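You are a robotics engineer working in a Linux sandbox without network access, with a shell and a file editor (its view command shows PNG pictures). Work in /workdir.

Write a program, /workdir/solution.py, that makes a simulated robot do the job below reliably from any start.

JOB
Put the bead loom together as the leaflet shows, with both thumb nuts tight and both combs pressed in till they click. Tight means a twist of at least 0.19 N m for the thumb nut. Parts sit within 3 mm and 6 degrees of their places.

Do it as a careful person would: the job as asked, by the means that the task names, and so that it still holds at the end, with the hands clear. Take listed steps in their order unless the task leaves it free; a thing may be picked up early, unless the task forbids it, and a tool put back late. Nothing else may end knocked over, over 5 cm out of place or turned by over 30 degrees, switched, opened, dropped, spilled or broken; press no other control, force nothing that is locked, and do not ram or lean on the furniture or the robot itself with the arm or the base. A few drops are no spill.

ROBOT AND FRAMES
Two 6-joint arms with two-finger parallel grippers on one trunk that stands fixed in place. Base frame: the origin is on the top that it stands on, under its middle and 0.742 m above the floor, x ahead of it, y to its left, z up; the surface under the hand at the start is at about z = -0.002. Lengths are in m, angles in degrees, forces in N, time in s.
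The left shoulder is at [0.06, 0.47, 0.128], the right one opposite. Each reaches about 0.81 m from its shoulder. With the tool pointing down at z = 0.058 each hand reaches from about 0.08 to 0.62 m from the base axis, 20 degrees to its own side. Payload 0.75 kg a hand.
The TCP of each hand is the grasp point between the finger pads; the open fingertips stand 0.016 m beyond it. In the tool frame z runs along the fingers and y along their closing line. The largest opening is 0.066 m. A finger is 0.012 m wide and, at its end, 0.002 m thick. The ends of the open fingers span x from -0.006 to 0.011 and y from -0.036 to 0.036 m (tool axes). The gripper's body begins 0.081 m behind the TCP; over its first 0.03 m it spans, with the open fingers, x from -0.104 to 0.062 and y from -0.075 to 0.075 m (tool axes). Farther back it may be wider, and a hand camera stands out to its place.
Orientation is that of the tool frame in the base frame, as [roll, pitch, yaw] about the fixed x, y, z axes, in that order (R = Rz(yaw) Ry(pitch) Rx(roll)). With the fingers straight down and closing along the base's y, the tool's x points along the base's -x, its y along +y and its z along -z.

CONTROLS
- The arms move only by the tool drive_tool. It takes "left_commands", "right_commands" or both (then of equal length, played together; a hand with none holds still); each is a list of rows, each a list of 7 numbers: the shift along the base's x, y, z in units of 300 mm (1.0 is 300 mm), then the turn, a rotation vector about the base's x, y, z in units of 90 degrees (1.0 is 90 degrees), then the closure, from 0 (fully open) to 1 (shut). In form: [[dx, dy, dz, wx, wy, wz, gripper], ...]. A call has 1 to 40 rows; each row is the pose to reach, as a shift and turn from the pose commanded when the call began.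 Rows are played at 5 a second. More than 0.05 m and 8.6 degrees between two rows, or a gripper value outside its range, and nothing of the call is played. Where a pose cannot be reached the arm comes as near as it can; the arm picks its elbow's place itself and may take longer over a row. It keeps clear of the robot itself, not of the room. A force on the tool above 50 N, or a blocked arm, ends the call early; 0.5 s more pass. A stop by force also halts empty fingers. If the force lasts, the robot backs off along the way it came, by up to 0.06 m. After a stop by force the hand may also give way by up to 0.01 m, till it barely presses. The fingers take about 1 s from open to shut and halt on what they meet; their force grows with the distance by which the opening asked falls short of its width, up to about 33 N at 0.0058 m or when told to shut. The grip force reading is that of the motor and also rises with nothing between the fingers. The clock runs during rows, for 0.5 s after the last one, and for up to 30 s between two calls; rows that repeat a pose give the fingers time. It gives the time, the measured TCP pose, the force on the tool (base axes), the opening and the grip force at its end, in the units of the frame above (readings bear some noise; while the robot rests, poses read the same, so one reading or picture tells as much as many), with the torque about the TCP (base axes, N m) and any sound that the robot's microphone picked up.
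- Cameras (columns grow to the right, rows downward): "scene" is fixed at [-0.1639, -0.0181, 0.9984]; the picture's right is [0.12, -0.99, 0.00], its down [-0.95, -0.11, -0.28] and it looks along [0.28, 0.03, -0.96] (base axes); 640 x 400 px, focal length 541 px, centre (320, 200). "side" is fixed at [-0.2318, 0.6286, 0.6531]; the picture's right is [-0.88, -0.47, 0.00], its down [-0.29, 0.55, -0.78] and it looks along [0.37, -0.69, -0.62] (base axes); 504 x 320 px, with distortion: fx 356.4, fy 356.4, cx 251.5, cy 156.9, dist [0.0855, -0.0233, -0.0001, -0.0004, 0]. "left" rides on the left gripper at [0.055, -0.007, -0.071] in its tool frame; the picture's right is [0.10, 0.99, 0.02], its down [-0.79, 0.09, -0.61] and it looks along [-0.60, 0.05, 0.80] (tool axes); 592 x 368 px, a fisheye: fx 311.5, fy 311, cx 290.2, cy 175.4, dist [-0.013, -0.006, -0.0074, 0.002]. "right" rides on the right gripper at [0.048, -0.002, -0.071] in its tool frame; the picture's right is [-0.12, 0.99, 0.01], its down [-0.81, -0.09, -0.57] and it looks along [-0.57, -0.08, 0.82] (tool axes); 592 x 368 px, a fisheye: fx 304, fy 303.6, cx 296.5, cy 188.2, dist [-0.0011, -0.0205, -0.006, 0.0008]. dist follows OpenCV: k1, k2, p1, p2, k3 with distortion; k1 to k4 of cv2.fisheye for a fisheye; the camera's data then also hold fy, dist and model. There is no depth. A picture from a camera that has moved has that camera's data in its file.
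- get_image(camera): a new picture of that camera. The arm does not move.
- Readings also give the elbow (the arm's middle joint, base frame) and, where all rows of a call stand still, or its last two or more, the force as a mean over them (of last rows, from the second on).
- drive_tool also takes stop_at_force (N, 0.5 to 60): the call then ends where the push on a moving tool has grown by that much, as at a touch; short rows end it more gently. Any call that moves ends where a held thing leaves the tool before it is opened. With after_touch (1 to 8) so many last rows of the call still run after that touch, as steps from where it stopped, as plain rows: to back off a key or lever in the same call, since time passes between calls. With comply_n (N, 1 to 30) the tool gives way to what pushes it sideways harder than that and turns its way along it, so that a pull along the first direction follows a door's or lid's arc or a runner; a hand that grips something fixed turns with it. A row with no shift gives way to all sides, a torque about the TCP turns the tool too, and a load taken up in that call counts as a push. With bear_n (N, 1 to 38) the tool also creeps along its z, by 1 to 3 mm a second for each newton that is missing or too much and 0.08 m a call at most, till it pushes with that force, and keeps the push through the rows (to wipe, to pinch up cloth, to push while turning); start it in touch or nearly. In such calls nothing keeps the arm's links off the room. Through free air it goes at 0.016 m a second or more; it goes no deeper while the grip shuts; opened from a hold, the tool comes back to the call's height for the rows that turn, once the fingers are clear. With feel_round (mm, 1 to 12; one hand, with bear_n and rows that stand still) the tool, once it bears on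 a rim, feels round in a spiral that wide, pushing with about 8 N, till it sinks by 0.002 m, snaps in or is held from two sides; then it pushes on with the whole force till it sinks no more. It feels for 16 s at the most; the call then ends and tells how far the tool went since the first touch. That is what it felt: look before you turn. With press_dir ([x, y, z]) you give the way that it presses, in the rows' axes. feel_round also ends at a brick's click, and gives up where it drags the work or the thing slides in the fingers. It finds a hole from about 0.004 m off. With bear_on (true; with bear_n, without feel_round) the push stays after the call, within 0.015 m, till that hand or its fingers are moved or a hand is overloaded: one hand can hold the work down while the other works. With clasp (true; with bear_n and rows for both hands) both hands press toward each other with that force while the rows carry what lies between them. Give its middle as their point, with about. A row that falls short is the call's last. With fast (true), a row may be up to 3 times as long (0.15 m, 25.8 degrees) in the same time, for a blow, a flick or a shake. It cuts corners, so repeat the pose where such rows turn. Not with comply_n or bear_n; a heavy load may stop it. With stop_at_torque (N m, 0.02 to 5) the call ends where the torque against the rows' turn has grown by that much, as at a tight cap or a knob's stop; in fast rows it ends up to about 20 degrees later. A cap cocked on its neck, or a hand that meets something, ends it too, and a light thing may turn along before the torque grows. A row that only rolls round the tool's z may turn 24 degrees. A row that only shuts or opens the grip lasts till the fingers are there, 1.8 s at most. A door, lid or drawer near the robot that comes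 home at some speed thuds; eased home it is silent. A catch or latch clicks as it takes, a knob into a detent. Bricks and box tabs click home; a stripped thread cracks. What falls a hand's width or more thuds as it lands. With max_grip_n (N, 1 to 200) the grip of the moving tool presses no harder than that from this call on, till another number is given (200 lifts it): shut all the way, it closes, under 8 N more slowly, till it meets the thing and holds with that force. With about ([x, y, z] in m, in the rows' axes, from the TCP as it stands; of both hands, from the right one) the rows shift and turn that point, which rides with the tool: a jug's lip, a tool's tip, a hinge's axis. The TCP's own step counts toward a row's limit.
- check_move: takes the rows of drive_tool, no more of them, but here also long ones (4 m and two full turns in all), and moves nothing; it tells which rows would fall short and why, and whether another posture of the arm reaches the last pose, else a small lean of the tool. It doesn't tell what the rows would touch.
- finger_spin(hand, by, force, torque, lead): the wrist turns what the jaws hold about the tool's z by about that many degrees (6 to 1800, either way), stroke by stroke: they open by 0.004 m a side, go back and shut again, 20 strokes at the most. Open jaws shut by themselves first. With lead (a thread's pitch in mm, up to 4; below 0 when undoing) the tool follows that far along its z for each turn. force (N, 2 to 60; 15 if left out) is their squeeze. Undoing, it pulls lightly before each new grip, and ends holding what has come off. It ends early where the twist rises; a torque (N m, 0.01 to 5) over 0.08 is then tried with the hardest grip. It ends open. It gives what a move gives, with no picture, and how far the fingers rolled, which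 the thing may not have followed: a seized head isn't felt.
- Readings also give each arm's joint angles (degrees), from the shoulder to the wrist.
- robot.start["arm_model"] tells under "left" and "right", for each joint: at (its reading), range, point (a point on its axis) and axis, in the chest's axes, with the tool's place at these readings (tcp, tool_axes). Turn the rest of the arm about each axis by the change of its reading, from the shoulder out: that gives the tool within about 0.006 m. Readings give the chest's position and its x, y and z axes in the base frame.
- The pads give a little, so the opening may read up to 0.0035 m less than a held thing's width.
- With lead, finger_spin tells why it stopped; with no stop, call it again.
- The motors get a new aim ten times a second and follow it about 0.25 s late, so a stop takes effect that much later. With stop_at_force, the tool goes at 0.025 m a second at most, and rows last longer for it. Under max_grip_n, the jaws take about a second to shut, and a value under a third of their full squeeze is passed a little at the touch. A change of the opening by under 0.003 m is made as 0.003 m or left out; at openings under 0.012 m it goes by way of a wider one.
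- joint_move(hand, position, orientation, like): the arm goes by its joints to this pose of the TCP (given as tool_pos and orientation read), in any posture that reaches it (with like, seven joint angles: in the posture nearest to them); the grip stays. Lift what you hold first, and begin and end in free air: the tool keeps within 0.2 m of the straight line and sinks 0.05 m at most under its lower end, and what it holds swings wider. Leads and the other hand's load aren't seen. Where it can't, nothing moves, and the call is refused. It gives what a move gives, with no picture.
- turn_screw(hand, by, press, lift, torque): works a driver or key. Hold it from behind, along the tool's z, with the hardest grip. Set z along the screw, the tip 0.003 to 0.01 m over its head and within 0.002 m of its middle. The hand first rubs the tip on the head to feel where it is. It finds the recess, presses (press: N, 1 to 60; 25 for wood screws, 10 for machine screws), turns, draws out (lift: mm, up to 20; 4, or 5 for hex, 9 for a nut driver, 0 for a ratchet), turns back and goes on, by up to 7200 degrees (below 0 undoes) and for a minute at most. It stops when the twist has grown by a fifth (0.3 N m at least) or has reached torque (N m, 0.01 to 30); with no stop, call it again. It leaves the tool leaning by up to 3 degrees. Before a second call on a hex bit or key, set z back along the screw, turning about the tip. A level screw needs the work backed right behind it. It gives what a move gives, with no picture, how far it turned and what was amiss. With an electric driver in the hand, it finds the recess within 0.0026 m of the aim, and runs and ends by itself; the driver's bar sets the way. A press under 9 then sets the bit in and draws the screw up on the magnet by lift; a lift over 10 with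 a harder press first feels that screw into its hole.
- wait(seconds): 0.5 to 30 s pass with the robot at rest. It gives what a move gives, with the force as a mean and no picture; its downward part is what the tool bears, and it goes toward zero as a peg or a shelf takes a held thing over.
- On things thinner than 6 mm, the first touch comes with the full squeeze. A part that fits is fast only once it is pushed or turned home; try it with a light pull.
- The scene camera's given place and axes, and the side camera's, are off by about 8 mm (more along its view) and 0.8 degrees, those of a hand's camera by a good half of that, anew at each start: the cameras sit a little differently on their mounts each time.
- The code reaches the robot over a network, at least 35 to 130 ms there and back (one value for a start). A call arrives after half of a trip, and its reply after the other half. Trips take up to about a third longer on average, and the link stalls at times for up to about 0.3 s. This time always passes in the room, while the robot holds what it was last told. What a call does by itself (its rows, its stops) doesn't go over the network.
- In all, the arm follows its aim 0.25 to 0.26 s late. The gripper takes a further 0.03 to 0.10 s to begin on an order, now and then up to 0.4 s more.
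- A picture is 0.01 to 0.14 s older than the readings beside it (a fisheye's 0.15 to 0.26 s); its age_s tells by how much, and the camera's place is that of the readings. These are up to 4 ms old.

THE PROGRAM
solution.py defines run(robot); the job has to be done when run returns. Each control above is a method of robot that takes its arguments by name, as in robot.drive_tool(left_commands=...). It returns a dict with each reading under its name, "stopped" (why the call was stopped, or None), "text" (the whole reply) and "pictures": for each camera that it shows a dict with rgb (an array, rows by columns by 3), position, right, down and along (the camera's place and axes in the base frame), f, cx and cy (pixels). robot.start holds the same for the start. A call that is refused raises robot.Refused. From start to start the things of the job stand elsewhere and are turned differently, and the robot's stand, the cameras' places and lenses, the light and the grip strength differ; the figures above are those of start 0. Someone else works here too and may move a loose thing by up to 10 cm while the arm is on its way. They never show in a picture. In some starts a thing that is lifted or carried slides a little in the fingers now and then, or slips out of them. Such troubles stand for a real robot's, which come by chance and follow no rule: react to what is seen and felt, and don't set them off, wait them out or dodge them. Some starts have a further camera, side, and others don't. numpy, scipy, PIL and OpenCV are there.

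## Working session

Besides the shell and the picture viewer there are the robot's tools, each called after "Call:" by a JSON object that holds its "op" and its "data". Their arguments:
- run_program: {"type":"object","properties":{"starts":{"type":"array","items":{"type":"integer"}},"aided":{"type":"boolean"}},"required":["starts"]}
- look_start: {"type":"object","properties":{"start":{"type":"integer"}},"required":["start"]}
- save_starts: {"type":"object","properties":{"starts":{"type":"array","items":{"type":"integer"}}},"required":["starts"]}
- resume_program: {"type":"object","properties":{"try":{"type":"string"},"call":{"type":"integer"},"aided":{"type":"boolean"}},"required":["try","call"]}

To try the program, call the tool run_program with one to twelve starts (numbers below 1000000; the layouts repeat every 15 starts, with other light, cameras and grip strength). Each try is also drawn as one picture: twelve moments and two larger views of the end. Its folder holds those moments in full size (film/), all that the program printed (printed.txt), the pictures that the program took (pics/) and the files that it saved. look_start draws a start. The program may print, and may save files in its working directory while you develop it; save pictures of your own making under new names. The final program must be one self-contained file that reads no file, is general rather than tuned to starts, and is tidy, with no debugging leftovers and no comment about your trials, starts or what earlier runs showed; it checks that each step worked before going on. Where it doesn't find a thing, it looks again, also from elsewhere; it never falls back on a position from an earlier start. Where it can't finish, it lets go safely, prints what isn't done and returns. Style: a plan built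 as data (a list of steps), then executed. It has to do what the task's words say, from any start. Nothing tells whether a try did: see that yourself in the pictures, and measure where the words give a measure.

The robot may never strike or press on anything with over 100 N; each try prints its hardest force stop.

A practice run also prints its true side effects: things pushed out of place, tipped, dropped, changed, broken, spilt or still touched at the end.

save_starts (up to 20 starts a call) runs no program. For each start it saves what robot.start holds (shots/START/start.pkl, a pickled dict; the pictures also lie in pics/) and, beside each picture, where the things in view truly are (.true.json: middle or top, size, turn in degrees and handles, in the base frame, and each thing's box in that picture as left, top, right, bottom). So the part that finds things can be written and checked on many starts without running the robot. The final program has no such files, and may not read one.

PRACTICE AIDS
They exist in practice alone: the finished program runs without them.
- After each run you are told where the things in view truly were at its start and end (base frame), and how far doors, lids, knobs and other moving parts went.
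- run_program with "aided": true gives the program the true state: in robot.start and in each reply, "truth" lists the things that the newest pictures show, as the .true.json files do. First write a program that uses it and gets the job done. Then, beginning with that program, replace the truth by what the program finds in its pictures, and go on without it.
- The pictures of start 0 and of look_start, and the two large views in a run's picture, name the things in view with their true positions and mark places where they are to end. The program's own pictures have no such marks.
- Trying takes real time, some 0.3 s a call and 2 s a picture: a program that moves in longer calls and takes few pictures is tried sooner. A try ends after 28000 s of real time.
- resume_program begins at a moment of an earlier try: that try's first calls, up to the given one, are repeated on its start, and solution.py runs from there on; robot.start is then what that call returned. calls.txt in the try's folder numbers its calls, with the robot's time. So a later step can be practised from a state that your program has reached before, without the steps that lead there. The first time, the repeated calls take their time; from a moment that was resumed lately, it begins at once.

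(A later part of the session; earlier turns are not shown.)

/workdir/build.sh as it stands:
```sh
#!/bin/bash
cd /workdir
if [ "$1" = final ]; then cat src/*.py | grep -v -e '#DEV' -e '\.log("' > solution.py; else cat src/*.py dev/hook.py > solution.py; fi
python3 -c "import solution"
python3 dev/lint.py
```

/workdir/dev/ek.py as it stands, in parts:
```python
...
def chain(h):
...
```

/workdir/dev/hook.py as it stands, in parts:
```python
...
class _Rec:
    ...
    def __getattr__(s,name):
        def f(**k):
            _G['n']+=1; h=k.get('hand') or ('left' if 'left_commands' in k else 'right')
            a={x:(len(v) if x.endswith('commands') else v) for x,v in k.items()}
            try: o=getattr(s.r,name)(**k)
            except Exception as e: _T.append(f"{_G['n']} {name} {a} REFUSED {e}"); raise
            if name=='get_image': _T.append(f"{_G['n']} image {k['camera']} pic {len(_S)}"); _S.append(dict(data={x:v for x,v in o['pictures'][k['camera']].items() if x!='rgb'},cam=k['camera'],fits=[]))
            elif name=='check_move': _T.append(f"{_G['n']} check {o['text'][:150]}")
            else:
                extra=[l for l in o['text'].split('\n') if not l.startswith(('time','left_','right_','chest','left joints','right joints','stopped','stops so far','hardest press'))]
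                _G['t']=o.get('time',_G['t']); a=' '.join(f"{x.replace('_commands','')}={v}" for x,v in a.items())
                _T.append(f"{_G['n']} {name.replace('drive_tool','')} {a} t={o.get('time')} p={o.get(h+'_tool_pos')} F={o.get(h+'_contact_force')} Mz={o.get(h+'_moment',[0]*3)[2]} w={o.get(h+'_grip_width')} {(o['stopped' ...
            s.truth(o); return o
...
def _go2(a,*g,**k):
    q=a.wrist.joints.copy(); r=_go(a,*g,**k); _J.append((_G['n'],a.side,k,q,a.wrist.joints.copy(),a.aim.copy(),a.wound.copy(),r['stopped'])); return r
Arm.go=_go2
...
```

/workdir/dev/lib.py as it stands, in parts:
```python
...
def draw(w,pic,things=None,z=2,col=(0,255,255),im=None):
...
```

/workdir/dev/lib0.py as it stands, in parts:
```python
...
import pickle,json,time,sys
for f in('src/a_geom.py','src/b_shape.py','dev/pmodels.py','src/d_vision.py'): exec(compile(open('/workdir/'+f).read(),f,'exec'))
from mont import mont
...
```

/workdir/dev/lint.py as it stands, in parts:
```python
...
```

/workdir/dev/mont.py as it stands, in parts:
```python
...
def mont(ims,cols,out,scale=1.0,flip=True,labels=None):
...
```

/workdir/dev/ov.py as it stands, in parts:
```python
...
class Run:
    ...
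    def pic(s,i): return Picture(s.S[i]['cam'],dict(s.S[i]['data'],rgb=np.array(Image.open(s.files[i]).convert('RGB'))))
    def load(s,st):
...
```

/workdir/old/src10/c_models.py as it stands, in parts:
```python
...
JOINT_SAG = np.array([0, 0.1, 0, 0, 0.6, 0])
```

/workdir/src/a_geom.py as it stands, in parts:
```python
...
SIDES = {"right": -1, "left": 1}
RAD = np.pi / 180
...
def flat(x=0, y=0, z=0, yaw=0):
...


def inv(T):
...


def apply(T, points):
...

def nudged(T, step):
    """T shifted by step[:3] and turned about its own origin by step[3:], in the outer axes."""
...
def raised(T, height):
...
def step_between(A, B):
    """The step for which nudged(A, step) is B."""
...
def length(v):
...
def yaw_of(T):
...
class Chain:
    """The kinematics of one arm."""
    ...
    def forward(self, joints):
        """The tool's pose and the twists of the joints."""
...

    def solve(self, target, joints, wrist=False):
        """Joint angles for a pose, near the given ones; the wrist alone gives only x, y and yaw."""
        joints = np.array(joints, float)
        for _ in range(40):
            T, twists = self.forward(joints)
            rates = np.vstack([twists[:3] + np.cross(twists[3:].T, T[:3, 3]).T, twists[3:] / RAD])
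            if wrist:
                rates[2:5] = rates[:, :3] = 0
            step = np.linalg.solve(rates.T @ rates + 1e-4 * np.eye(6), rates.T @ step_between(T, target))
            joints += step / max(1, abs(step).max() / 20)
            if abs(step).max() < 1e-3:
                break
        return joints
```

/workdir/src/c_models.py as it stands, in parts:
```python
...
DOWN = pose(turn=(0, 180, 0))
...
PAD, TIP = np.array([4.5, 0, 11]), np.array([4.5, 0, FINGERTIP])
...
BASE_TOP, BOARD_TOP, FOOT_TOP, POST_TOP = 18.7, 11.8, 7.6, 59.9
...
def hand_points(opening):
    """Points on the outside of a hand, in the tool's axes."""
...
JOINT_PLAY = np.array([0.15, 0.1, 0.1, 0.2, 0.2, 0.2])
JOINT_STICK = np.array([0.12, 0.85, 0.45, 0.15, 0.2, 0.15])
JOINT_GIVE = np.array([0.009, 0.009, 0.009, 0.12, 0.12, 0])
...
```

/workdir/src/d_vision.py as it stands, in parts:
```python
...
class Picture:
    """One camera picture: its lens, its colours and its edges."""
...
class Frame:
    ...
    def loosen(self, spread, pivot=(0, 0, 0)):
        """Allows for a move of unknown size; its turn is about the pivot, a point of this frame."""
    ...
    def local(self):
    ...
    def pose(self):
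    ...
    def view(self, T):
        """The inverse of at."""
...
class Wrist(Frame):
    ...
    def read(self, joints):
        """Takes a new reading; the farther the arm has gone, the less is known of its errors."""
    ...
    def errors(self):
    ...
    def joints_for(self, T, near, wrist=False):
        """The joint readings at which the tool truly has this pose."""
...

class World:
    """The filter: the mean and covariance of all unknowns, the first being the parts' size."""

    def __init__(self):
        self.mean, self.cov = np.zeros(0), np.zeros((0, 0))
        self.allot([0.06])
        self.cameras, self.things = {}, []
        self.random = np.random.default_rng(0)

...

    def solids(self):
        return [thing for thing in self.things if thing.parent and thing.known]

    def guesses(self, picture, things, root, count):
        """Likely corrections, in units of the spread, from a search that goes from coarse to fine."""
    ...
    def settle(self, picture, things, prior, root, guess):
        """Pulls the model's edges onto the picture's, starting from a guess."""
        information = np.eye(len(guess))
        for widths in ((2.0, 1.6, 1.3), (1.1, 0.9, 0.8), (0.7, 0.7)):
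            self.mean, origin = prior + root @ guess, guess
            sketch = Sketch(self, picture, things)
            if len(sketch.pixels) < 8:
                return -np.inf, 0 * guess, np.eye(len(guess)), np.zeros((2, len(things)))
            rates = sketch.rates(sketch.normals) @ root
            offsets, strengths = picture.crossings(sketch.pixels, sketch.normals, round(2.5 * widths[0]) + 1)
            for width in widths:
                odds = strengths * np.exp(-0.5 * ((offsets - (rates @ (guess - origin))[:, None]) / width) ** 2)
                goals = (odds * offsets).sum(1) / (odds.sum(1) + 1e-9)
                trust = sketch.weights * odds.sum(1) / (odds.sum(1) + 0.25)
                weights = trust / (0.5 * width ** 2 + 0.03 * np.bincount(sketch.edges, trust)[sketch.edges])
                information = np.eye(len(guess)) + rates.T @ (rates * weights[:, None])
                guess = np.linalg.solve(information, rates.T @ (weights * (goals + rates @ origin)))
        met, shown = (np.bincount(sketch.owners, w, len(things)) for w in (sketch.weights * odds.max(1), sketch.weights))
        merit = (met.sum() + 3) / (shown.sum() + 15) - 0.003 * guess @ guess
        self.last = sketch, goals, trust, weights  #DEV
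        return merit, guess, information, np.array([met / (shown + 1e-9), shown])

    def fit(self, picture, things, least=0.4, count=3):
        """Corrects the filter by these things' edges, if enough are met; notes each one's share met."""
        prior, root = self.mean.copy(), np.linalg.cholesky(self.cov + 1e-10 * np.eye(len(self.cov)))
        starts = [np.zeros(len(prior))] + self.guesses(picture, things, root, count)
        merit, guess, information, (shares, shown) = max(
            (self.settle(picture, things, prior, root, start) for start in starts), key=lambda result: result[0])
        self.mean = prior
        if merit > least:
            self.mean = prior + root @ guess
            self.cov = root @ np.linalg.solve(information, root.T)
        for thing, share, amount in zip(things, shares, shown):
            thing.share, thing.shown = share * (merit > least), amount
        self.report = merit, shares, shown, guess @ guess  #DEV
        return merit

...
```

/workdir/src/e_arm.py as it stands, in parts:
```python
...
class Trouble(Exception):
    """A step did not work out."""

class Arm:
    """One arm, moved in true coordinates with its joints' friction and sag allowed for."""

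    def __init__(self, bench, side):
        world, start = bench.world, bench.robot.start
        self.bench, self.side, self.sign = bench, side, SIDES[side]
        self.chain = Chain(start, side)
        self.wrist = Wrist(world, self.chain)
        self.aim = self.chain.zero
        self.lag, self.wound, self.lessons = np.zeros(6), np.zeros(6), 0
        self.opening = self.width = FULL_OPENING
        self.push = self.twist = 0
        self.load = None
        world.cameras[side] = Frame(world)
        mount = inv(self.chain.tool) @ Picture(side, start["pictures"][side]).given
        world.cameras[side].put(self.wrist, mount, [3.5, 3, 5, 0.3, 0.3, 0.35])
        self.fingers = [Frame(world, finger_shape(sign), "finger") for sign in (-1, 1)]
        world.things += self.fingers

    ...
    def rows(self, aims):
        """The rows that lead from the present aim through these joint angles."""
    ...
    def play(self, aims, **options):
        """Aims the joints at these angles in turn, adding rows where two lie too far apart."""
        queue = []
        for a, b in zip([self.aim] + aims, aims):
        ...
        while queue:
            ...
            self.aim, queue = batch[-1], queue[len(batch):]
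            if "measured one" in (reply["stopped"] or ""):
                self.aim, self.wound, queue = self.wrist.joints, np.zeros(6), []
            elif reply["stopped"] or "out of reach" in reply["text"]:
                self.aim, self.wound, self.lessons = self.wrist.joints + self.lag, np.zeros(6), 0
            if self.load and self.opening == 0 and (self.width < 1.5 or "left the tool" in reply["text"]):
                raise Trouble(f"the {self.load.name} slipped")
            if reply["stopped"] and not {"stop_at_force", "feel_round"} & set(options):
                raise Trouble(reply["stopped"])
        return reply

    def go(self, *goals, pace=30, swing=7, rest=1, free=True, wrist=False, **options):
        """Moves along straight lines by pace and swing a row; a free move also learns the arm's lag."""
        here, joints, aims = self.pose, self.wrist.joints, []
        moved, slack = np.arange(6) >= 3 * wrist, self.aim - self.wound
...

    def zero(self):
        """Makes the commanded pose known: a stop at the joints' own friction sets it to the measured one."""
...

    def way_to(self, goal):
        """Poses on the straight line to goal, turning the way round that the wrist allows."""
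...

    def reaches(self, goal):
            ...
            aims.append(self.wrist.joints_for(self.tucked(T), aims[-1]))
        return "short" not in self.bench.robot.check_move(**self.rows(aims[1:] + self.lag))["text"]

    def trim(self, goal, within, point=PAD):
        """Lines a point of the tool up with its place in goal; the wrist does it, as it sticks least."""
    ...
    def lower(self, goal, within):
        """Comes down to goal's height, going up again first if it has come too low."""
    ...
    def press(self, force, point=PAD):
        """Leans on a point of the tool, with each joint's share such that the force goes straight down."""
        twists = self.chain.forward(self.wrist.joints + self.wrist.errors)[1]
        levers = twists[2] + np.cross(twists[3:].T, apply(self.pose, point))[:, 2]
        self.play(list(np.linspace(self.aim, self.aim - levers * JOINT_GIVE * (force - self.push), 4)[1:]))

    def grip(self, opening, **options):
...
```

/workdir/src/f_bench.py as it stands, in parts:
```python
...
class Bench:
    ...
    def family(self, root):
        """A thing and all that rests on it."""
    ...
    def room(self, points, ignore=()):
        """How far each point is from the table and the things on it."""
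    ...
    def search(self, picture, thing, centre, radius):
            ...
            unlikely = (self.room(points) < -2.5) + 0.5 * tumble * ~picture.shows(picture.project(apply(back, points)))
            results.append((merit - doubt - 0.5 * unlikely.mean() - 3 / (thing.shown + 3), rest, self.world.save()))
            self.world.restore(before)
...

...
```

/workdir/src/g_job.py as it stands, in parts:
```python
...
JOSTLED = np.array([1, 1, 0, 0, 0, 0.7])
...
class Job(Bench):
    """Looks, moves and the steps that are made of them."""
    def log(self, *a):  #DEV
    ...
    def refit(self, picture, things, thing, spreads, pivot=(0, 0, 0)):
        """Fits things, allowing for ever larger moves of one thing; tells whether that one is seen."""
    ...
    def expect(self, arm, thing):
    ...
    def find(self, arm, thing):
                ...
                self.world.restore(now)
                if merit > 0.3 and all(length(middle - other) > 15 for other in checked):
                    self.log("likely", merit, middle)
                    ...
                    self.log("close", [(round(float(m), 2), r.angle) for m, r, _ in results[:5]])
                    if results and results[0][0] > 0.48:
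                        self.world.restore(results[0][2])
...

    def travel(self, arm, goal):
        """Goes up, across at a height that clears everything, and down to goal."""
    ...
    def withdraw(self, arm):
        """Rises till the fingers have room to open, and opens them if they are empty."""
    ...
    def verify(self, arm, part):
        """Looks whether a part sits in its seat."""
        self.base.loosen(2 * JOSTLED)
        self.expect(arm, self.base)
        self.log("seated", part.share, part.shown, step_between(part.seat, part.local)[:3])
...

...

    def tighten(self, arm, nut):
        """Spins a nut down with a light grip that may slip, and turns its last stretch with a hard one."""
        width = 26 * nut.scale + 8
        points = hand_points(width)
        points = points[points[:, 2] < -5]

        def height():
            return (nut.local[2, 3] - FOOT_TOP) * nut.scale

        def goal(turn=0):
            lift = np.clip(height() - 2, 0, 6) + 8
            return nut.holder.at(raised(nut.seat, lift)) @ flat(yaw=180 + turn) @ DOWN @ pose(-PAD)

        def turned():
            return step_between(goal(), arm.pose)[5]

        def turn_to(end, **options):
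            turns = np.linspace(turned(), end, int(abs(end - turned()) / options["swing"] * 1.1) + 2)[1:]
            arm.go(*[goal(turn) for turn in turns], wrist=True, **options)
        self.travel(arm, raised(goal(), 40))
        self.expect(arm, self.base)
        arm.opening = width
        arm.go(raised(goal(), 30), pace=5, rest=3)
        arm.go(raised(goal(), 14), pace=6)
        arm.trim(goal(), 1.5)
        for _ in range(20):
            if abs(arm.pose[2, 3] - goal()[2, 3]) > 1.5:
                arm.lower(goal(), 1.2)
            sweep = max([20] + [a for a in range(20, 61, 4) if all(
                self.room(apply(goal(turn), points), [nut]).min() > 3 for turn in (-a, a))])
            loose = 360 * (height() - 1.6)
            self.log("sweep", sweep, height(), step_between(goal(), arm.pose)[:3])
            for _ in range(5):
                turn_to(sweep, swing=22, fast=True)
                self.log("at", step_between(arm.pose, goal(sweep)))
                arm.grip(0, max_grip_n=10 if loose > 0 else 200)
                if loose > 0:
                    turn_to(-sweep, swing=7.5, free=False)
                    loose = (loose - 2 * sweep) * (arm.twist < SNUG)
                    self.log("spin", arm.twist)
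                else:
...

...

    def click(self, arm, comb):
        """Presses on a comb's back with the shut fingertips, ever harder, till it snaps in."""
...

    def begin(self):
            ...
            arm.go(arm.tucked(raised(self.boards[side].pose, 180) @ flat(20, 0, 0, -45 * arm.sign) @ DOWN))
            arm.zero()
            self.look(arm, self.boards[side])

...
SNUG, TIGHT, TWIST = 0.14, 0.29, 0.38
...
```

```bash
cd /workdir && python3 - <<'E'
p='src/a_geom.py'; s=open(p).read()
s=s.replace('''    def solve(self, target''','''    def rates(self, joints, point=(0, 0, 0)):
        """The tool's pose, and the step of a point of the tool for a degree of each joint."""
        T, twists = self.forward(joints)
        return T, np.vstack([twists[:3] + np.cross(twists[3:].T, apply(T, point)).T, twists[3:] / RAD])

    def solve(self, target''')
s=s.replace('''            T, twists = self.forward(joints)
            rates = np.vstack([twists[:3] + np.cross(twists[3:].T, T[:3, 3]).T, twists[3:] / RAD])
''','''            T, rates = self.rates(joints)
''')
open(p,'w').write(s)
p='src/e_arm.py'; s=open(p).read()
s=s.replace('''class Arm:
''','''class Lag:
    """Learns how far each joint's aim must lie beyond its goal.

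    The unknowns: the offset of the commanded pose from the reckoned one (6), the joints' friction (6),
    the sag of shoulder and elbow (2) and what is left over near the present pose (6).
    """

    def __init__(self, chain):
        self.chain, self.belief = chain, Belief()
        self.offset = self.belief.allot(np.zeros(6))
        self.belief.allot(np.r_[0.25 * JOINT_STICK + 0.03, 0.04, 0.05])
        self.belief.mean[6:] = np.r_[JOINT_STICK, JOINT_SAG]
        self.local = self.belief.allot(np.zeros(6))
        self.restart(chain.zero)

    def terms(self, joints, wound):
        T, rates = self.chain.rates(joints)
        ways = inv(rates)
        return np.hstack([ways[:, :3], ways[:, 3:] @ T[:3, :3], np.diag(wound), np.diag(rates[2])[:, 1:3], np.eye(6)])

    def at(self, joints, wound):
        return self.terms(joints, wound) @ self.belief.mean

    def restart(self, joints):
        """The robot has taken the measured pose as its command, less most of the sag."""
        T, rates = self.chain.rates(joints)
        step = -0.7 * rates[:, 1:3] @ (rates[2, 1:3] * JOINT_SAG)
        self.belief.forget(self.offset, [2.5, 2.5, 3, 0.4, 0.4, 0.2])
        self.belief.mean[self.offset] = np.r_[step[:3], step[3:] @ T[:3, :3]]

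    def learn(self, aim, joints, wound, gone):
        belief, taut = self.belief, abs(wound) == 1
        belief.forget(self.local, JOINT_WANDER, np.exp(-0.15 - length(gone) / 25))
        terms = self.terms(joints, wound)[taut]
        gain = belief.cov @ terms.T @ inv(terms @ belief.cov @ terms.T + np.diag(0.6 * JOINT_WANDER[taut]) ** 2)
        belief.mean += gain @ np.clip((aim - joints)[taut] - terms @ belief.mean, -1, 1)
        belief.cov -= gain @ terms @ belief.cov


class Arm:
''')
s=s.replace("self.lag, self.wound, self.lessons = np.zeros(6), np.zeros(6), 0","self.lag, self.wound = Lag(self.chain), np.zeros(6)")
a=s.index('            if "measured one" in'); b=s.index('            if self.load and self.opening == 0')
s=s[:a]+'''            if reply["stopped"] or "out of reach" in reply["text"]:
                self.aim, self.wound = self.wrist.joints, np.zeros(6)
                self.lag.restart(self.aim)
'''+s[b:]
s=s.replace('''not {"stop_at_force", "feel_round"} & set(options)''','''"feel_round" not in options''')
a=s.index('        here, joints, aims = self.pose'); b=s.index('    def way_to')
s=s[:a]+'''        here, aims, moved = self.pose, [], np.arange(6) >= 3 * wrist
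        start = joints = self.wrist.joints
        kept = ~moved * (self.aim - start - self.lag.at(start, self.wound))
        for goal in goals:
            step = step_between(here, goal)
            count = int(max(length(step[:3]) / pace, length(step[3:]) / swing)) + 1
            for i in range(count):
                before, joints = joints, self.wrist.joints_for(nudged(here, step * (i + 1) / count), joints, wrist)
                self.wound = moved * np.clip(self.wound + 6 * (joints - before) / JOINT_STICK, -1, 1)
                aims.append(joints + kept + self.lag.at(joints, self.wound))
            here = goal
        self.play(aims + aims[-1:] * rest, **options)
        if free and self.push > 22:
            raise Trouble("the hand met something")
        if free:
            self.bench.log("short", step_between(self.pose, here)[:3])
            self.lag.learn(self.aim, self.wrist.joints, self.wound, joints - start)

'''+s[b:]
s=s.replace("self.rows(aims[1:] + self.lag))","self.rows([aim + self.lag.at(aim, np.zeros(6)) for aim in aims[1:]]))")
s=s.replace('''        twists = self.chain.forward(self.wrist.joints + self.wrist.errors)[1]
        levers = twists[2] + np.cross(twists[3:].T, apply(self.pose, point))[:, 2]
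''','''        levers = self.chain.rates(self.wrist.joints + self.wrist.errors, point)[1][2]
''')
open(p,'w').write(s)
p='src/c_models.py'; s=open(p).read()
s=s.replace("JOINT_STICK = np.array([0.12, 0.85, 0.45, 0.15, 0.2, 0.15])","JOINT_STICK = np.array([0.1, 0.9, 0.42, 0.13, 0.22, 0.12])\nJOINT_WANDER = np.array([0.12, 0.25, 0.2, 0.16, 0.22, 0.2])\nJOINT_SAG = np.array([0.155, 0.06])")
open(p,'w').write(s)
p='src/d_vision.py'; s=open(p).read()
a=s.index('class World:'); b=s.index('    def solids(self)')
s=s[:a]+'''class Belief:
    """The mean and covariance of some unknowns."""

    def __init__(self):
        self.mean, self.cov = np.zeros(0), np.zeros((0, 0))

    def allot(self, spread):
        slot = slice(len(self.mean), len(self.mean) + len(spread))
        self.mean, self.cov = np.pad(self.mean, (0, len(spread))), np.pad(self.cov, (0, len(spread)))
        self.forget(slot, spread)
        return slot

    def forget(self, slot, spread, keep=0.0):
        """Lets some unknowns fade toward zero with this spread; keep is the share that stays."""
        keep = np.broadcast_to(keep, len(spread))
        self.mean[slot] *= keep
        self.cov[slot] *= keep[:, None]
        self.cov[:, slot] *= keep
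        self.cov[slot, slot] += np.diag((1 - keep ** 2) * np.square(spread) + 1e-8)


class World(Belief):
    """The filter of all places and errors. Its first unknown is the parts' size."""

    def __init__(self):
        super().__init__()
        self.allot([0.06])
        self.cameras, self.things = {}, []
        self.random = np.random.default_rng(0)

    @property
    def size(self):
        return 1 + self.mean[0]

'''+s[b:]
open(p,'w').write(s)
p='src/g_job.py'; s=open(p).read()
s=s.replace("            arm.zero()\n","")
open(p,'w').write(s)
E
cd dev; cat > rep.py <<'E'
from lib import *
import re
allr={}
for r in sys.argv[1:]:
  J=pickle.load(open(f'../runs/{r}/joints.pkl','rb')); st=pickle.load(open(f'../runs/{r}/snap.pkl','rb'))[0]; tr=open(f'../runs/{r}/trace.txt').read()
  for side in SIDES:
    C=Chain(st,side); L=Lag(C); syncs=[int(m) for m in re.findall(rf'\n(\d+) +{side}=.*\[sync\]',tr)]
    for j in J:
        if j[1]!=side or j[0]>500: continue
        while syncs and syncs[0]<j[0]: syncs.pop(0); L.restart(j[3])
        if j[7] or not j[2].get('free',True): continue
        w=np.clip(j[6]/np.array([0.12, 0.85, 0.45, 0.15, 0.2, 0.15])*1.0001,-1,1) if r<'012' else j[6]
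        res=(j[5]-j[4]-L.at(j[4],w))*(abs(w)==1); e=C.rates(j[4])[1][:3]@res
        kind='stroke' if j[2].get('fast') else 'trim' if j[2].get('wrist') else 'long' if abs(j[4]-j[3]).max()>10 else 'short'
        allr.setdefault(kind,[]).append(np.r_[e,res]); L.learn(j[5],j[4],w,j[4]-j[3])
    print(r[-2:],side,L.belief.mean[:14])
for k,v in allr.items(): print(k,len(v),np.percentile(abs(np.array(v)),68,axis=0))
E
python3 rep.py 011_start7 011_start2 011_start3 011_start4; cd ..; grep -hE "# (likely|close|FOUND|TROUBLE)" runs/011_start{7,2}/trace.txt | sed 's/  */ /g' | cut -c1-110 | head -30
```

```text
t7 right [ 0.75 -2.62 -9.3   0.36  1.18  0.12  0.09  0.95  0.35  0.1   0.13  0.08  0.17  0.06]
t7 left [ -4.72   2.24 -14.77  -0.82   1.11  -0.24   0.23   0.76   0.37   0.08   0.36   0.25   0.11   0.15]
t2 right [-1.98  3.22  0.44  0.74  0.46 -0.18  0.1   0.79  0.58  0.08  0.2   0.13  0.16  0.05]
t2 left [ -2.86   1.36 -12.7   -0.76   1.77   0.41   0.13   0.89   0.34   0.06   0.21   0.2    0.16   0.05]
t3 right [-0.08 -2.23 -8.52 -0.1   1.11 -0.14  0.13  0.96  0.39  0.14  0.15  0.14  0.15  0.07]
t3 left [-1.12  1.82 -5.86 -0.6   0.26  0.09  0.09  0.9   0.51  0.07  0.22  0.17  0.14  0.09]
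t4 right [-1.12 -1.69 -5.33  0.73  0.55  0.12  0.1   0.81  0.34  0.12  0.21  0.16  0.15  0.09]
t4 left [-0.26  1.25 -6.94 -1.24  0.07 -0.3   0.11  0.95  0.46  0.12  0.16  0.17  0.16  0.06]
long 75 [1.3  1.55 2.77 0.3  0.49 0.35 0.15 0.36 0.27]
short 226 [0.63 0.78 1.57 0.09 0.27 0.24 0.16 0.25 0.19]
trim 98 [0.6  0.53 0.03 0.   0.   0.   0.16 0.17 0.17]
stroke 279 [0.52 0.69 0.02 0.   0.   0.   0.17 0.2  0.25]
 # TROUBLE stopped in row 9 (right hand): the held thing left the tool; the commanded pose is now the measured
 # TROUBLE the base is not where it was
 # likely 0.52 [188.85 43.9 20.81]
 # close [(0.44, 0), (0.44, 0), (0.43, 0), (0.42, 0), (0.42, 0)]
 # TROUBLE the base is nowhere to be seen
 # likely 0.47 [188.72 45.26 21.53]
 # close [(0.46, 0), (0.43, 0), (0.43, 0), (0.42, 0), (0.41, 0)]
 # TROUBLE the base is nowhere to be seen
 # likely 0.45 [188.2 44.91 21.86]
 # close [(0.42, 0), (0.4, 0), (0.36, 0), (0.36, 0), (0.34, 0)]
 # TROUBLE the base is nowhere to be seen
 # likely 0.47 [188.87 46.21 22.44]
 # close [(0.42, 0), (0.4, 0), (0.38, 0), (0.37, 0), (0.36, 0)]
 # TROUBLE the base is nowhere to be seen
 # likely 0.45 [188.56 46.59 22.85]
 # close [(0.41, 0), (0.38, 0), (0.38, 0), (0.37, 0), (0.36, 0)]
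 # TROUBLE the base is nowhere to be seen
 # TROUBLE the right end is not where it was
 # likely 0.67 [ 209.17 -219.22 40.9 ]
 # close [(0.65, 0), (0.65, 0), (0.65, 0), (0.65, 0), (0.61, 0)]
 # FOUND [ 211.24 -221.54 40.26] 2.6 0.64
 # TROUBLE the base is not where it was
 # likely 0.55 [155.23 17.6 24.49]
 # close [(0.62, 0), (0.61, 0), (0.61, 0), (0.61, 0), (0.61, 0)]
 # FOUND [156.41 18.35 24.21] 73.0 0.0
 # TROUBLE the base is not where it was
 # likely 0.62 [135.51 70.92 24.68]
 # close [(0.7, 0), (0.69, 0), (0.69, 0), (0.66, 0), (0.65, 0)]
 # FOUND [135.84 70.94 24.61] 67.46 0.0
 # TROUBLE stopped in row 12 (left hand): the held thing left the tool; the commanded pose is now the measured
```

```bash
cd /workdir && python3 dev/br.py 011_start2 "^1 " "in hand" fT | cut -c1-900 | sed -E 's/(\| fit [0-9.-]+ chi [0-9]+ s=[0-9.]+ Rend:[^|]*)+/| .. /g'; python3 dev/br.py 011_start7 "STEP tighten left" "close" f | grep -oE "(P[0-9]+|fit[^|]*|look[^|]*)" | head -32 | tail -24 | cut -c1-150
```

```text
2:stop_at_force=0.5 F -2.4 STOP1 the force on the tool changed by as much as was asked; the commanded pose now lies o | P0 | fit 0.25 chi 87 s=0.982 base:0.83/121 Rboard:0.58/167 Rend:0.43/259 Rcomb:0.40/25 Rroller:0.08/47 Rspool:0.52/90 Lboard:0.65/7 (0.3s) | fit 0.36 chi 80 s=0.982 base:0.74/120 Rboard:0.49/167 Rend:0.70/263 Rcomb:0.43/25 Rroller:0.19/46 Rspool:0.59/90 Lboard:0.73/8 (0.3s) | fit 0.31 chi 67 s=0.982 base:0.75/119 Rboard:0.36/170 Rend:0.55/258 Rcomb:0.44/26 Rroller:0.17/47 Rspool:0.60/90 Lboard:0.72/8 (0.3s) | look right board -0.1 3 | 5:stop_at_force=0.5 F -5.8 STOP1 the force on the tool changed by as much as was asked; the commanded pose now lies o | P1 | fit 0.76 chi 9 s=0.978 base:0.94/14 Lboard:0.80/224 Lend:0.81/308 Lcomb:0.62/52 Lroller:0.87/64 (0.3s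) | look left board 0.8 1 | 
STEP fit right end | c | chose 23.9 92.8 0.0 0.0 | P2 | fit 0.21 chi 80 s=0.978 base:0.67/276 Rboard:0.45/136 Rend:0.23/390 Rcomb:0.51/46 Lboard:0.57/124 Lend:0.63/91 Lnut:0.29/16 Lcomb:0.37/14 Lroller:0.51/18 (0.3s) | fit 0.30 chi 52 s=0.978 base:0.63/276 Rboard:0.56/132 Rend:0.24/392 Rcomb:0.53/45 Lboard:0.57/124 Lend:0.61/90 Lnut:0.30/16 Lcomb:0.40/14 Lroller:0.50/18 (0.6s) | fit 0.31 chi 53 s=0.978 base:0.64/276 Rboard:0.55/131 Rend:0.25/391 Rcomb:0.52/45 Lboard:0.58/124 Lend:0.62/90 Lnut:0.30/16 Lcomb:0.39/14 Lroller:0.50/18 (0.7s) | look right end -0.1 3 | 
TROUBLE the right end is not where it was | 
STEP fit right end | P3 | fit 0.65 chi 18 s=0.978 base:0.87/127 Rboard:0.69/170 Rcomb:0.42/8 Rroller:0.75/43 Rspool:0.58/93 (0.3s) | .. | likely 0.7 [209.2 -219.2 40.9] | P4 | fit 0.69 chi 7 s=0.979 base:0.88/112 Rboard:0.72/176 Rcomb:0.50/10 Rroller:0.84/34 
look base 0.6 1 
P41
fit 0.61 chi 7 s=0.979 base:0.73/112 Rend:0.64/115 Rnut:0.53/66 Lend:0.66/127 Lnut:0.59/114 Rboard:0.90/15 (0.3s) 
look base 0.6 1 
P42
fit 0.56 chi 12 s=0.979 base:0.66/113 Rend:0.60/115 Rnut:0.49/66 Lend:0.65/115 Lnut:0.54/115 Rboard:0.89/14 (0.2s) 
look base 0.6 1 
P43
fit 0.57 chi 13 s=0.979 base:0.67/113 Rend:0.62/114 Rnut:0.51/66 Lend:0.67/147 Lnut:0.55/115 Rboard:0.85/15 (0.3s) 
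look base 0.6 1 
P44
fit 0.22 chi 3 s=0.979 base:0.16/103 Rend:0.19/111 Rnut:0.14/64 Lend:0.12/188 Lnut:0.55/111 Rboard:0.46/20 (0.5s) 
fit 0.29 chi 31 s=0.979 base:0.52/97 Rend:0.60/108 Rnut:0.53/63 Lend:0.12/196 Lnut:0.40/109 Rboard:0.86/11 (0.4s) 
fit 0.34 chi 17 s=0.979 base:0.55/96 Rend:0.61/108 Rnut:0.53/64 Lend:0.12/195 Lnut:0.41/108 Rboard:0.85/13 (0.3s) 
look base -0.1 3 
P45
fit 0.55 chi 3 s=0.979 Rboard:0.61/89 Rroller:0.71/14 Rspool:0.52/47 (0.1s) 
fit 0.26 chi 8 s=0.979 base:0.64/163 Rend:0.19/123 Rnut:0.22/40 Lend:0.16/313 Lnut:0.14/48 (0.3s) 
fit 0.25 chi 3 s=0.979 base:0.36/171 Rend:0.33/45 Rnut:0.16/16 Lend:0.21/308 Lnut:0.13/42 (0.4s) 
fit 0.25 chi 5 s=0.979 base:0.62/165 Rend:0.20/112 Rnut:0.14/39 Lend:0.13/310 Lnut:0.14/47 (0.4s) 
fit 0.17 chi 10 s=0.979 base:0.38/166 Rend:0.11/92 Rnut:0.16/38 Lend:0.14/308 Lnut:0.17/47 (0.3s) 
fit 0.23 chi 10 s=0.979 base:0.62/165 Rend:0.20/109 Rnut:0.11/38 Lend:0.13/311 Lnut:0.16/47 (0.4s) 
fit 0.17 chi 12 s=0.979 base:0.23/173 Rend:0.10/51 Rnut:0.06/18 Lend:0.22/311 Lnut:0.16/42 (0.3s) 
fit 0.17 chi 22 s=0.979 base:0.51/163 Rend:0.21/123 Rnut:0.17/39 Lend:0.12/312 Lnut:0.13/47 (0.4s) 
```

```bash
cd /workdir/dev && python3 - <<'E'
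from ov import *
ims=[]
r=Run('011_start2'); r.load(r.S[0]['fits'][0][1]); ims.append(draw(r.w,Picture('scene',r.start['pictures']['scene']))[:736,:1184]); ims.append(draw(r.w,r.pic(0)))
j=r.job; print(j.table.pose[2,3],j.boards['right'].middle,yaw_of(j.boards['right'].pose),j.base.middle)
r=Run('011_start7')
for i in (44,46): r.load(r.S[i]['after']); ims.append(draw(r.w,r.pic(i)))
mont(ims,2,'/tmp/m.jpg',.6)
E
```

```text
-2.9495974714386377 [ 163.51 -250.      5.89] 2.840211149464346 [139.45 -12.79  19.93]
```

View /tmp/m.jpg

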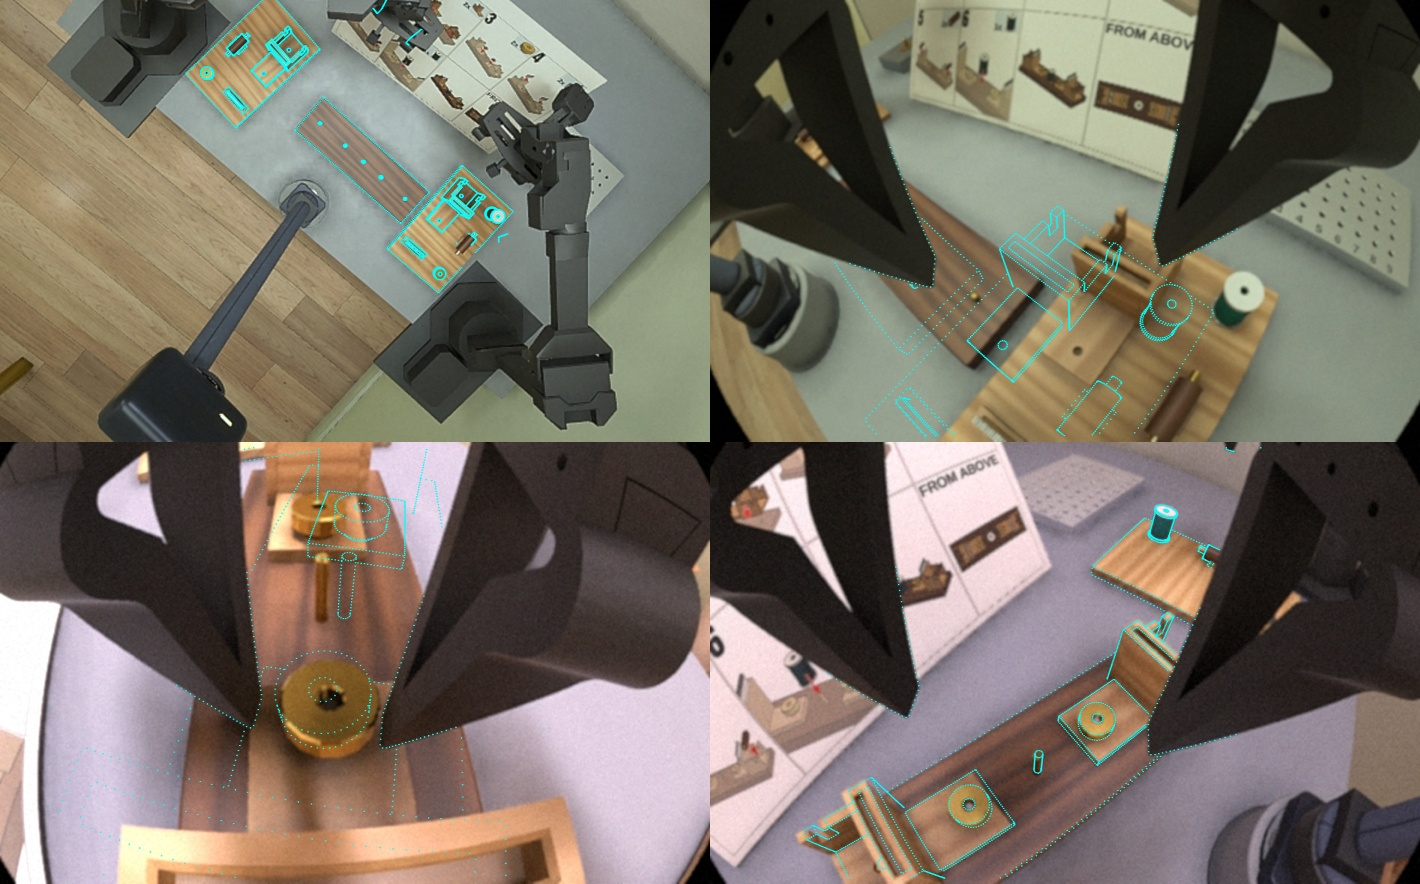

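```bash
cd /workdir && python3 - <<'E'
p='src/d_vision.py'; s=open(p).read()
a=s.index("        starts = [np.zeros(len(prior))]"); b=s.index("        self.mean = prior\n        if merit > least")
s=s[:a]+'''        results, guess = [self.settle(picture, things, prior, root, 0 * prior)], 0 * prior
        for spread in (1, 0.5, 0.3):
            self.mean = prior + root @ guess
            starts = [guess + spread * start for start in self.guesses(picture, things, spread * root, count)]
            results += [self.settle(picture, things, prior, root, start) for start in starts]
            merit, guess, information, (shares, shown) = max(results, key=lambda result: result[0])
            if merit > 0.6:
                break
'''+s[b:]
s=s.replace("merit = (met.sum() + 3) / (shown.sum() + 15) - 0.003 * guess @ guess","merit = (met.sum() + 3) / (shown.sum() + 15) - 0.003 * min(guess @ guess, 20 + 0.3 * guess @ guess)")
open(p,'w').write(s)
p='src/f_bench.py'; s=open(p).read()
s=s.replace("results.append((merit - doubt - 0.5 * unlikely.mean() - 3 / (thing.shown + 3), rest","chance = 1.6 / np.sqrt(sum(member.shown for member in self.family(thing)) + 5)\n            results.append((merit - doubt - 0.5 * unlikely.mean() - chance, rest")
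open(p,'w').write(s)
p='src/g_job.py'; s=open(p).read()
s=s.replace("if merit > 0.3 and all(","if merit > 0.22 and all(").replace("results[0][0] > 0.48","results[0][0] > 0.39")
a=s.index("    def tighten(self"); b=s.index("    def click(self")
s=s[:a]+'''    def tighten(self, arm, nut):
        """Spins a nut down with a light grip that may slip, and turns its last stretch with a hard one."""
        width = 26 * nut.scale + 8
        points = hand_points(width)
        points = points[points[:, 2] < -5]

        def height():
            return (nut.local[2, 3] - FOOT_TOP) * nut.scale

        def goal(turn=0):
            lift = np.clip(height() - 2, 0, 6) + 8
            return nut.holder.at(raised(nut.seat, lift)) @ flat(yaw=180 + turn) @ DOWN @ pose(-PAD)

        def turned():
            return step_between(goal(), arm.pose)[5]

        def turn_to(end, swing, **options):
            turns = np.linspace(turned(), end, int(1.1 * abs(end - turned()) / swing) + 2)[1:]
            arm.go(*[goal(turn) for turn in turns], swing=swing, wrist=True, **options)

        def wring(end):
            """The steps shrink as the twist grows; a push keeps the loom from turning along."""
            strained = 0
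            for _ in range(20):
                if turned() < end + 1 or arm.twist > TWIST or strained > 25:
                    break
                step = np.clip(min((TWIST - arm.twist) / 0.022, turned() - end), 3, 14)
                if arm.twist > SNUG:
                    strained += step
                    if arm.push < 8:
                        arm.press(12)
                turn_to(turned() - step, 7.5, free=False)
                self.log("wring", arm.twist)
            nut.fast = arm.twist > TIGHT
            if strained:
                arm.go(arm.pose, free=False)
        self.travel(arm, raised(goal(), 40))
        self.expect(arm, self.base)
        arm.opening = width
        arm.go(raised(goal(), 30), pace=5, rest=3)
        arm.go(raised(goal(), 14), pace=6)
        arm.trim(goal(), 1.5)
        for _ in range(14):
            sweep = max([20] + [a for a in range(20, 61, 4) if all(
                self.room(apply(goal(turn), points), [nut]).min() > 3.5 for turn in (-a, a))])
            loose = 360 * (height() - 1.2)
            self.log("sweep", sweep, height(), step_between(goal(), arm.pose)[:3])
            for _ in range(5):
                if abs(arm.pose[2, 3] - goal()[2, 3]) > 2:
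                    arm.lower(goal(turned()), 1.2)
                turn_to(sweep, 22, fast=True)
                self.log("at", step_between(arm.pose, goal(sweep)))
                arm.trim(goal(sweep), 1.3)
                arm.grip(0, max_grip_n=10 if loose > 0 else 200)
                if loose > 0:
                    turn_to(-sweep, 7.5, free=False)
                    loose = (loose - 2 * sweep) * (arm.twist < SNUG)
                    self.log("spin", arm.twist)
                else:
                    wring(-sweep)
                arm.grip(width)
                if nut.fast:
                    break
            if nut.fast:
                self.withdraw(arm)
            else:
                turn_to(0, 22, fast=True)
            nut.loosen([0, 0, 1.5, 0, 0, 0])
            self.verify(arm, nut)
            if nut.fast:
                return
        raise Trouble(f"the {nut.name} does not get tight")

'''+s[b:]
s=s.replace('''        self.base.loosen(2 * JOSTLED)
''','''        self.base.loosen([1.5, 1.5, 0, 0, 0, 2], self.base.view(part.pose)[:3, 3])
''')
open(p,'w').write(s)
p='dev/hook.py'; s=open(p).read()
s=s.replace("            _G['n']+=1; h=","            if _G['n']>1000 or _tm.time()-_G.setdefault('t0',_tm.time())>2700: raise RuntimeError('dev limit')\n            _G['n']+=1; h=")
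s=s.replace("a.wound.copy(),r['stopped']))","a.wound.copy(),None))")
open(p,'w').write(s)
E
cd dev; python3 - <<'E'
from ov import *
r=Run('011_start2'); j,w=r.job,r.w
for k in range(3):
    r.load(r.S[0]['fits'][0][1]); t=time.time(); w.fit(r.pic(0),j.family(j.table)[1:]); print(w.report[0],w.report[3],time.time()-t)
r=Run('011_start7'); j,w=r.job,r.w; Job.log=lambda s,*a:print(*a)
r.load(r.S[44]['fits'][0][1]); print(j.refit(r.pic(44),j.family(j.table)[1:],j.base,np.outer((0,4,12),JOSTLED)))
E
```

```text
0.6416147626089858 27.633372160666646 0.4977071285247803
0.640966549095273 27.792344746590175 0.4554867744445801
0.6424343686651279 27.32980319522295 0.454784631729126
look base 0.517898925447545 3
True
```

```bash
cd /workdir && ./build.sh
```

```text
undefined {'findall'} set() unused {'limits', 'report', 'tighten', 'click', '__str__'} set()
```

Call:
{"op": "run_program", "data": {"starts": [5,6,8,9], "aided": true}}

```text
start 5: the program ran to its end; ended at 983 s after 672 calls; force stops 0; side effects: none; picture: runs/012_start5/film.png
truly, at the start (base frame, m): loom base middle [0.123, -0.005, 0.025], turned -96.0 degrees; loom end middle [0.193, 0.221, 0.042], turned -11.0 degrees; roller middle [0.167, 0.307, 0.021], turned -101.0 degrees; loom end middle [0.18, -0.258, 0.042], turned -8.0 degrees; roller middle [0.127, -0.33, 0.021], turned -98.0 degrees; thread spool middle [0.214, -0.342, 0.032], turned -98.0 degrees; warp comb middle [0.07, 0.245, 0.023], turned -11.0 degrees; thumb nut middle [0.081, 0.324, 0.023], turned 79.0 degrees; warp comb middle [0.057, -0.24, 0.023], turned -8.0 degrees; thumb nut middle [0.041, -0.318, 0.023], turned 82.0 degrees; loom leaflet middle [0.409, -0.038, 0.131], turned -93.0 degrees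; brooch back middle [0.398, 0.308, 0.033], turned -93.0 degrees; steel bench block middle [0.398, 0.308, 0.012], turned -93.0 degrees; left loom parts board middle [0.158, 0.264, 0.009], turned -101.0 degrees; right loom parts board middle [0.133, -0.287, 0.009], turned -98.0 degrees; wire jig plate middle [0.379, -0.392, 0.007], turned -93.0 degrees
truly, at the end (base frame, m): loom base middle [0.119, -0.006, 0.025], turned -96.0 degrees; loom end middle [0.128, 0.087, 0.05], turned 84.0 degrees; roller middle [0.134, 0.133, 0.056], turned -96.0 degrees; loom end middle [0.109, -0.098, 0.05], turned -96.0 degrees; roller middle [0.105, -0.143, 0.056], turned -96.0 degrees; thread spool middle [0.119, -0.006, 0.04], turned -37.0 degrees; warp comb middle [0.129, 0.094, 0.085], turned 84.0 degrees; thumb nut middle [0.124, 0.046, 0.035], turned 79.0 degrees; warp comb middle [0.109, -0.105, 0.085], turned -96.0 degrees; thumb nut middle [0.114, -0.057, 0.035], turned 101.0 degrees; left loom parts board middle [0.158, 0.264, 0.009], turned -101.0 degrees; right loom parts board middle [0.134, -0.288, 0.009], turned -98.0 degrees; brooch back middle [0.398, 0.308, 0.033], turned -93.0 degrees; steel bench block middle [0.398, 0.308, 0.012], turned -93.0 degrees; wire jig plate middle [0.379, -0.392, 0.007], turned -93.0 degrees; loom leaflet middle [0.409, -0.038, 0.131], turned -93.0 degrees
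The loom is together.
real 1052

start 6: the program ran to its end; ended at 1370 s after 988 calls; force stops 0; side effects: none; picture: runs/012_start6/film.png
truly, at the start (base frame, m): loom base middle [0.118, 0.021, 0.025], turned -86.0 degrees; loom end middle [0.203, 0.245, 0.043], turned 0.0 degrees; roller middle [0.16, 0.327, 0.021], turned -90.0 degrees; loom end middle [0.217, -0.225, 0.043], turned 0.0 degrees; roller middle [0.173, -0.307, 0.021], turned -90.0 degrees; thread spool middle [0.263, -0.307, 0.032], turned -90.0 degrees; warp comb middle [0.075, 0.245, 0.022], turned 0.0 degrees; thumb nut middle [0.07, 0.327, 0.022], turned 90.0 degrees; warp comb middle [0.089, -0.224, 0.022], turned 0.0 degrees; thumb nut middle [0.083, -0.306, 0.022], turned 90.0 degrees; loom leaflet middle [0.417, 0.011, 0.131], turned -90.0 degrees; right loom parts board middle [0.174, -0.262, 0.009], turned -90.0 degrees; wire jig plate middle [0.408, -0.349, 0.005], turned -90.0 degrees; brooch back middle [0.388, 0.351, 0.031], turned -90.0 degrees; left loom parts board middle [0.16, 0.282, 0.009], turned -90.0 degrees; steel bench block middle [0.388, 0.351, 0.011], turned -90.0 degrees
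truly, at the end (base frame, m): loom base middle [0.133, 0.042, 0.025], turned -120.0 degrees; loom end middle [0.182, 0.125, 0.051], turned 60.0 degrees; roller middle [0.206, 0.165, 0.057], turned -120.0 degrees; loom end middle [0.085, -0.041, 0.051], turned -120.0 degrees; roller middle [0.061, -0.081, 0.057], turned -120.0 degrees; thread spool middle [0.133, 0.042, 0.04], turned -47.0 degrees; warp comb middle [0.185, 0.131, 0.087], turned 60.0 degrees; thumb nut middle [0.16, 0.088, 0.035], turned 98.0 degrees; warp comb middle [0.081, -0.047, 0.087], turned -120.0 degrees; thumb nut middle [0.107, -0.004, 0.035], turned 130.0 degrees; right loom parts board middle [0.174, -0.262, 0.009], turned -90.0 degrees; left loom parts board middle [0.158, 0.283, 0.009], turned -90.0 degrees; brooch back middle [0.388, 0.351, 0.031], turned -90.0 degrees; steel bench block middle [0.388, 0.351, 0.011], turned -90.0 degrees; wire jig plate middle [0.408, -0.349, 0.005], turned -90.0 degrees; loom leaflet middle [0.417, 0.011, 0.131], turned -90.0 degrees
tighten the right nut: the base is not where it was
The loom is together.
real 1495

start 8: the program ran to its end; ended at 1205 s after 813 calls; force stops 0; side effects: none; picture: runs/012_start8/film.png
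truly, at the start (base frame, m): loom base middle [0.169, -0.032, 0.014], turned -113.0 degrees; loom end middle [0.186, 0.255, 0.03], turned 1.0 degrees; roller middle [0.146, 0.326, 0.011], turned -89.0 degrees; loom end middle [0.16, -0.243, 0.03], turned -5.0 degrees; roller middle [0.116, -0.312, 0.011], turned -95.0 degrees; thread spool middle [0.196, -0.319, 0.021], turned -95.0 degrees; warp comb middle [0.072, 0.252, 0.012], turned 1.0 degrees; thumb nut middle [0.066, 0.324, 0.012], turned 91.0 degrees; warp comb middle [0.047, -0.234, 0.012], turned -5.0 degrees; thumb nut middle [0.036, -0.306, 0.012], turned 85.0 degrees; loom leaflet middle [0.411, 0.025, 0.123], turned -89.0 degrees; brooch back middle [0.407, 0.316, 0.025], turned -95.0 degrees; steel bench block middle [0.407, 0.316, 0.004], turned -95.0 degrees; left loom parts board middle [0.147, 0.287, 0.0], turned -89.0 degrees; right loom parts board middle [0.119, -0.273, 0.0], turned -95.0 degrees; wire jig plate middle [0.371, -0.383, -0.001], turned -95.0 degrees
truly, at the end (base frame, m): loom base middle [0.187, -0.033, 0.014], turned -127.0 degrees; loom end middle [0.239, 0.034, 0.038], turned 53.0 degrees; roller middle [0.263, 0.068, 0.043], turned -127.0 degrees; loom end middle [0.135, -0.101, 0.038], turned -127.0 degrees; roller middle [0.11, -0.133, 0.043], turned -127.0 degrees; thread spool middle [0.187, -0.033, 0.028], turned -45.0 degrees; warp comb middle [0.243, 0.039, 0.07], turned 53.0 degrees; thumb nut middle [0.216, 0.004, 0.023], turned -60.0 degrees; warp comb middle [0.131, -0.106, 0.07], turned -127.0 degrees; thumb nut middle [0.159, -0.071, 0.023], turned -44.0 degrees; left loom parts board middle [0.147, 0.288, 0.0], turned -89.0 degrees; right loom parts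 board middle [0.119, -0.275, 0.0], turned -94.0 degrees; wire jig plate middle [0.371, -0.383, -0.001], turned -95.0 degrees; brooch back middle [0.407, 0.316, 0.025], turned -95.0 degrees; steel bench block middle [0.407, 0.316, 0.004], turned -95.0 degrees; loom leaflet middle [0.411, 0.025, 0.123], turned -89.0 degrees
fit the right comb: the right comb does not go in
The loom is together.
real 1265

start 9: the program ran to its end; ended at 1244 s after 692 calls; force stops 0; side effects: none; picture: runs/012_start9/film.png
truly, at the start (base frame, m): loom base middle [0.17, -0.005, 0.023], turned -66.0 degrees; loom end middle [0.157, 0.254, 0.039], turned 13.0 degrees; roller middle [0.1, 0.318, 0.02], turned -77.0 degrees; loom end middle [0.195, -0.239, 0.039], turned 6.0 degrees; roller middle [0.162, -0.318, 0.02], turned -84.0 degrees; thread spool middle [0.246, -0.31, 0.03], turned -84.0 degrees; warp comb middle [0.041, 0.226, 0.021], turned 13.0 degrees; thumb nut middle [0.019, 0.299, 0.021], turned 103.0 degrees; warp comb middle [0.076, -0.251, 0.021], turned 6.0 degrees; thumb nut middle [0.079, -0.327, 0.021], turned 96.0 degrees; loom leaflet middle [0.385, 0.0, 0.131], turned -82.0 degrees; brooch back middle [0.336, 0.354, 0.032], turned -84.0 degrees; right loom parts board middle [0.158, -0.277, 0.008], turned -84.0 degrees; steel bench block middle [0.336, 0.354, 0.011], turned -84.0 degrees; left loom parts board middle [0.11, 0.278, 0.008], turned -77.0 degrees; wire jig plate middle [0.426, -0.341, 0.006], turned -84.0 degrees
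truly, at the end (base frame, m): loom base middle [0.171, -0.005, 0.023], turned -67.0 degrees; loom end middle [0.136, 0.077, 0.047], turned 113.0 degrees; roller middle [0.1, 0.318, 0.02], turned -77.0 degrees; loom end middle [0.207, -0.087, 0.047], turned -67.0 degrees; roller middle [0.163, -0.318, 0.02], turned -84.0 degrees; thread spool middle [0.246, -0.31, 0.03], turned -84.0 degrees; warp comb middle [0.134, 0.083, 0.081], turned 113.0 degrees; thumb nut middle [0.152, 0.04, 0.032], turned -11.0 degrees; warp comb middle [0.209, -0.093, 0.081], turned -67.0 degrees; thumb nut middle [0.191, -0.05, 0.032], turned 21.0 degrees; right loom parts board middle [0.159, -0.277, 0.008], turned -84.0 degrees; left loom parts board middle [0.11, 0.278, 0.008], turned -77.0 degrees; brooch back middle [0.336, 0.354, 0.032], turned -84.0 degrees; steel bench block middle [0.336, 0.354, 0.011], turned -84.0 degrees; wire jig plate middle [0.426, -0.341, 0.006], turned -84.0 degrees; loom leaflet middle [0.385, 0.0, 0.131], turned -82.0 degrees
fit the right roller: the fingers missed the right roller
fit the right roller: the fingers missed the right roller
fit the right roller: the fingers missed the right roller
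fit the right roller: the right roller is nowhere to be seen
fit the right roller: the right roller is nowhere to be seen
fit the right roller: the right roller is nowhere to be seen
Not done: fit the right roller, fit the left roller, fit the right spool
real 1329
```

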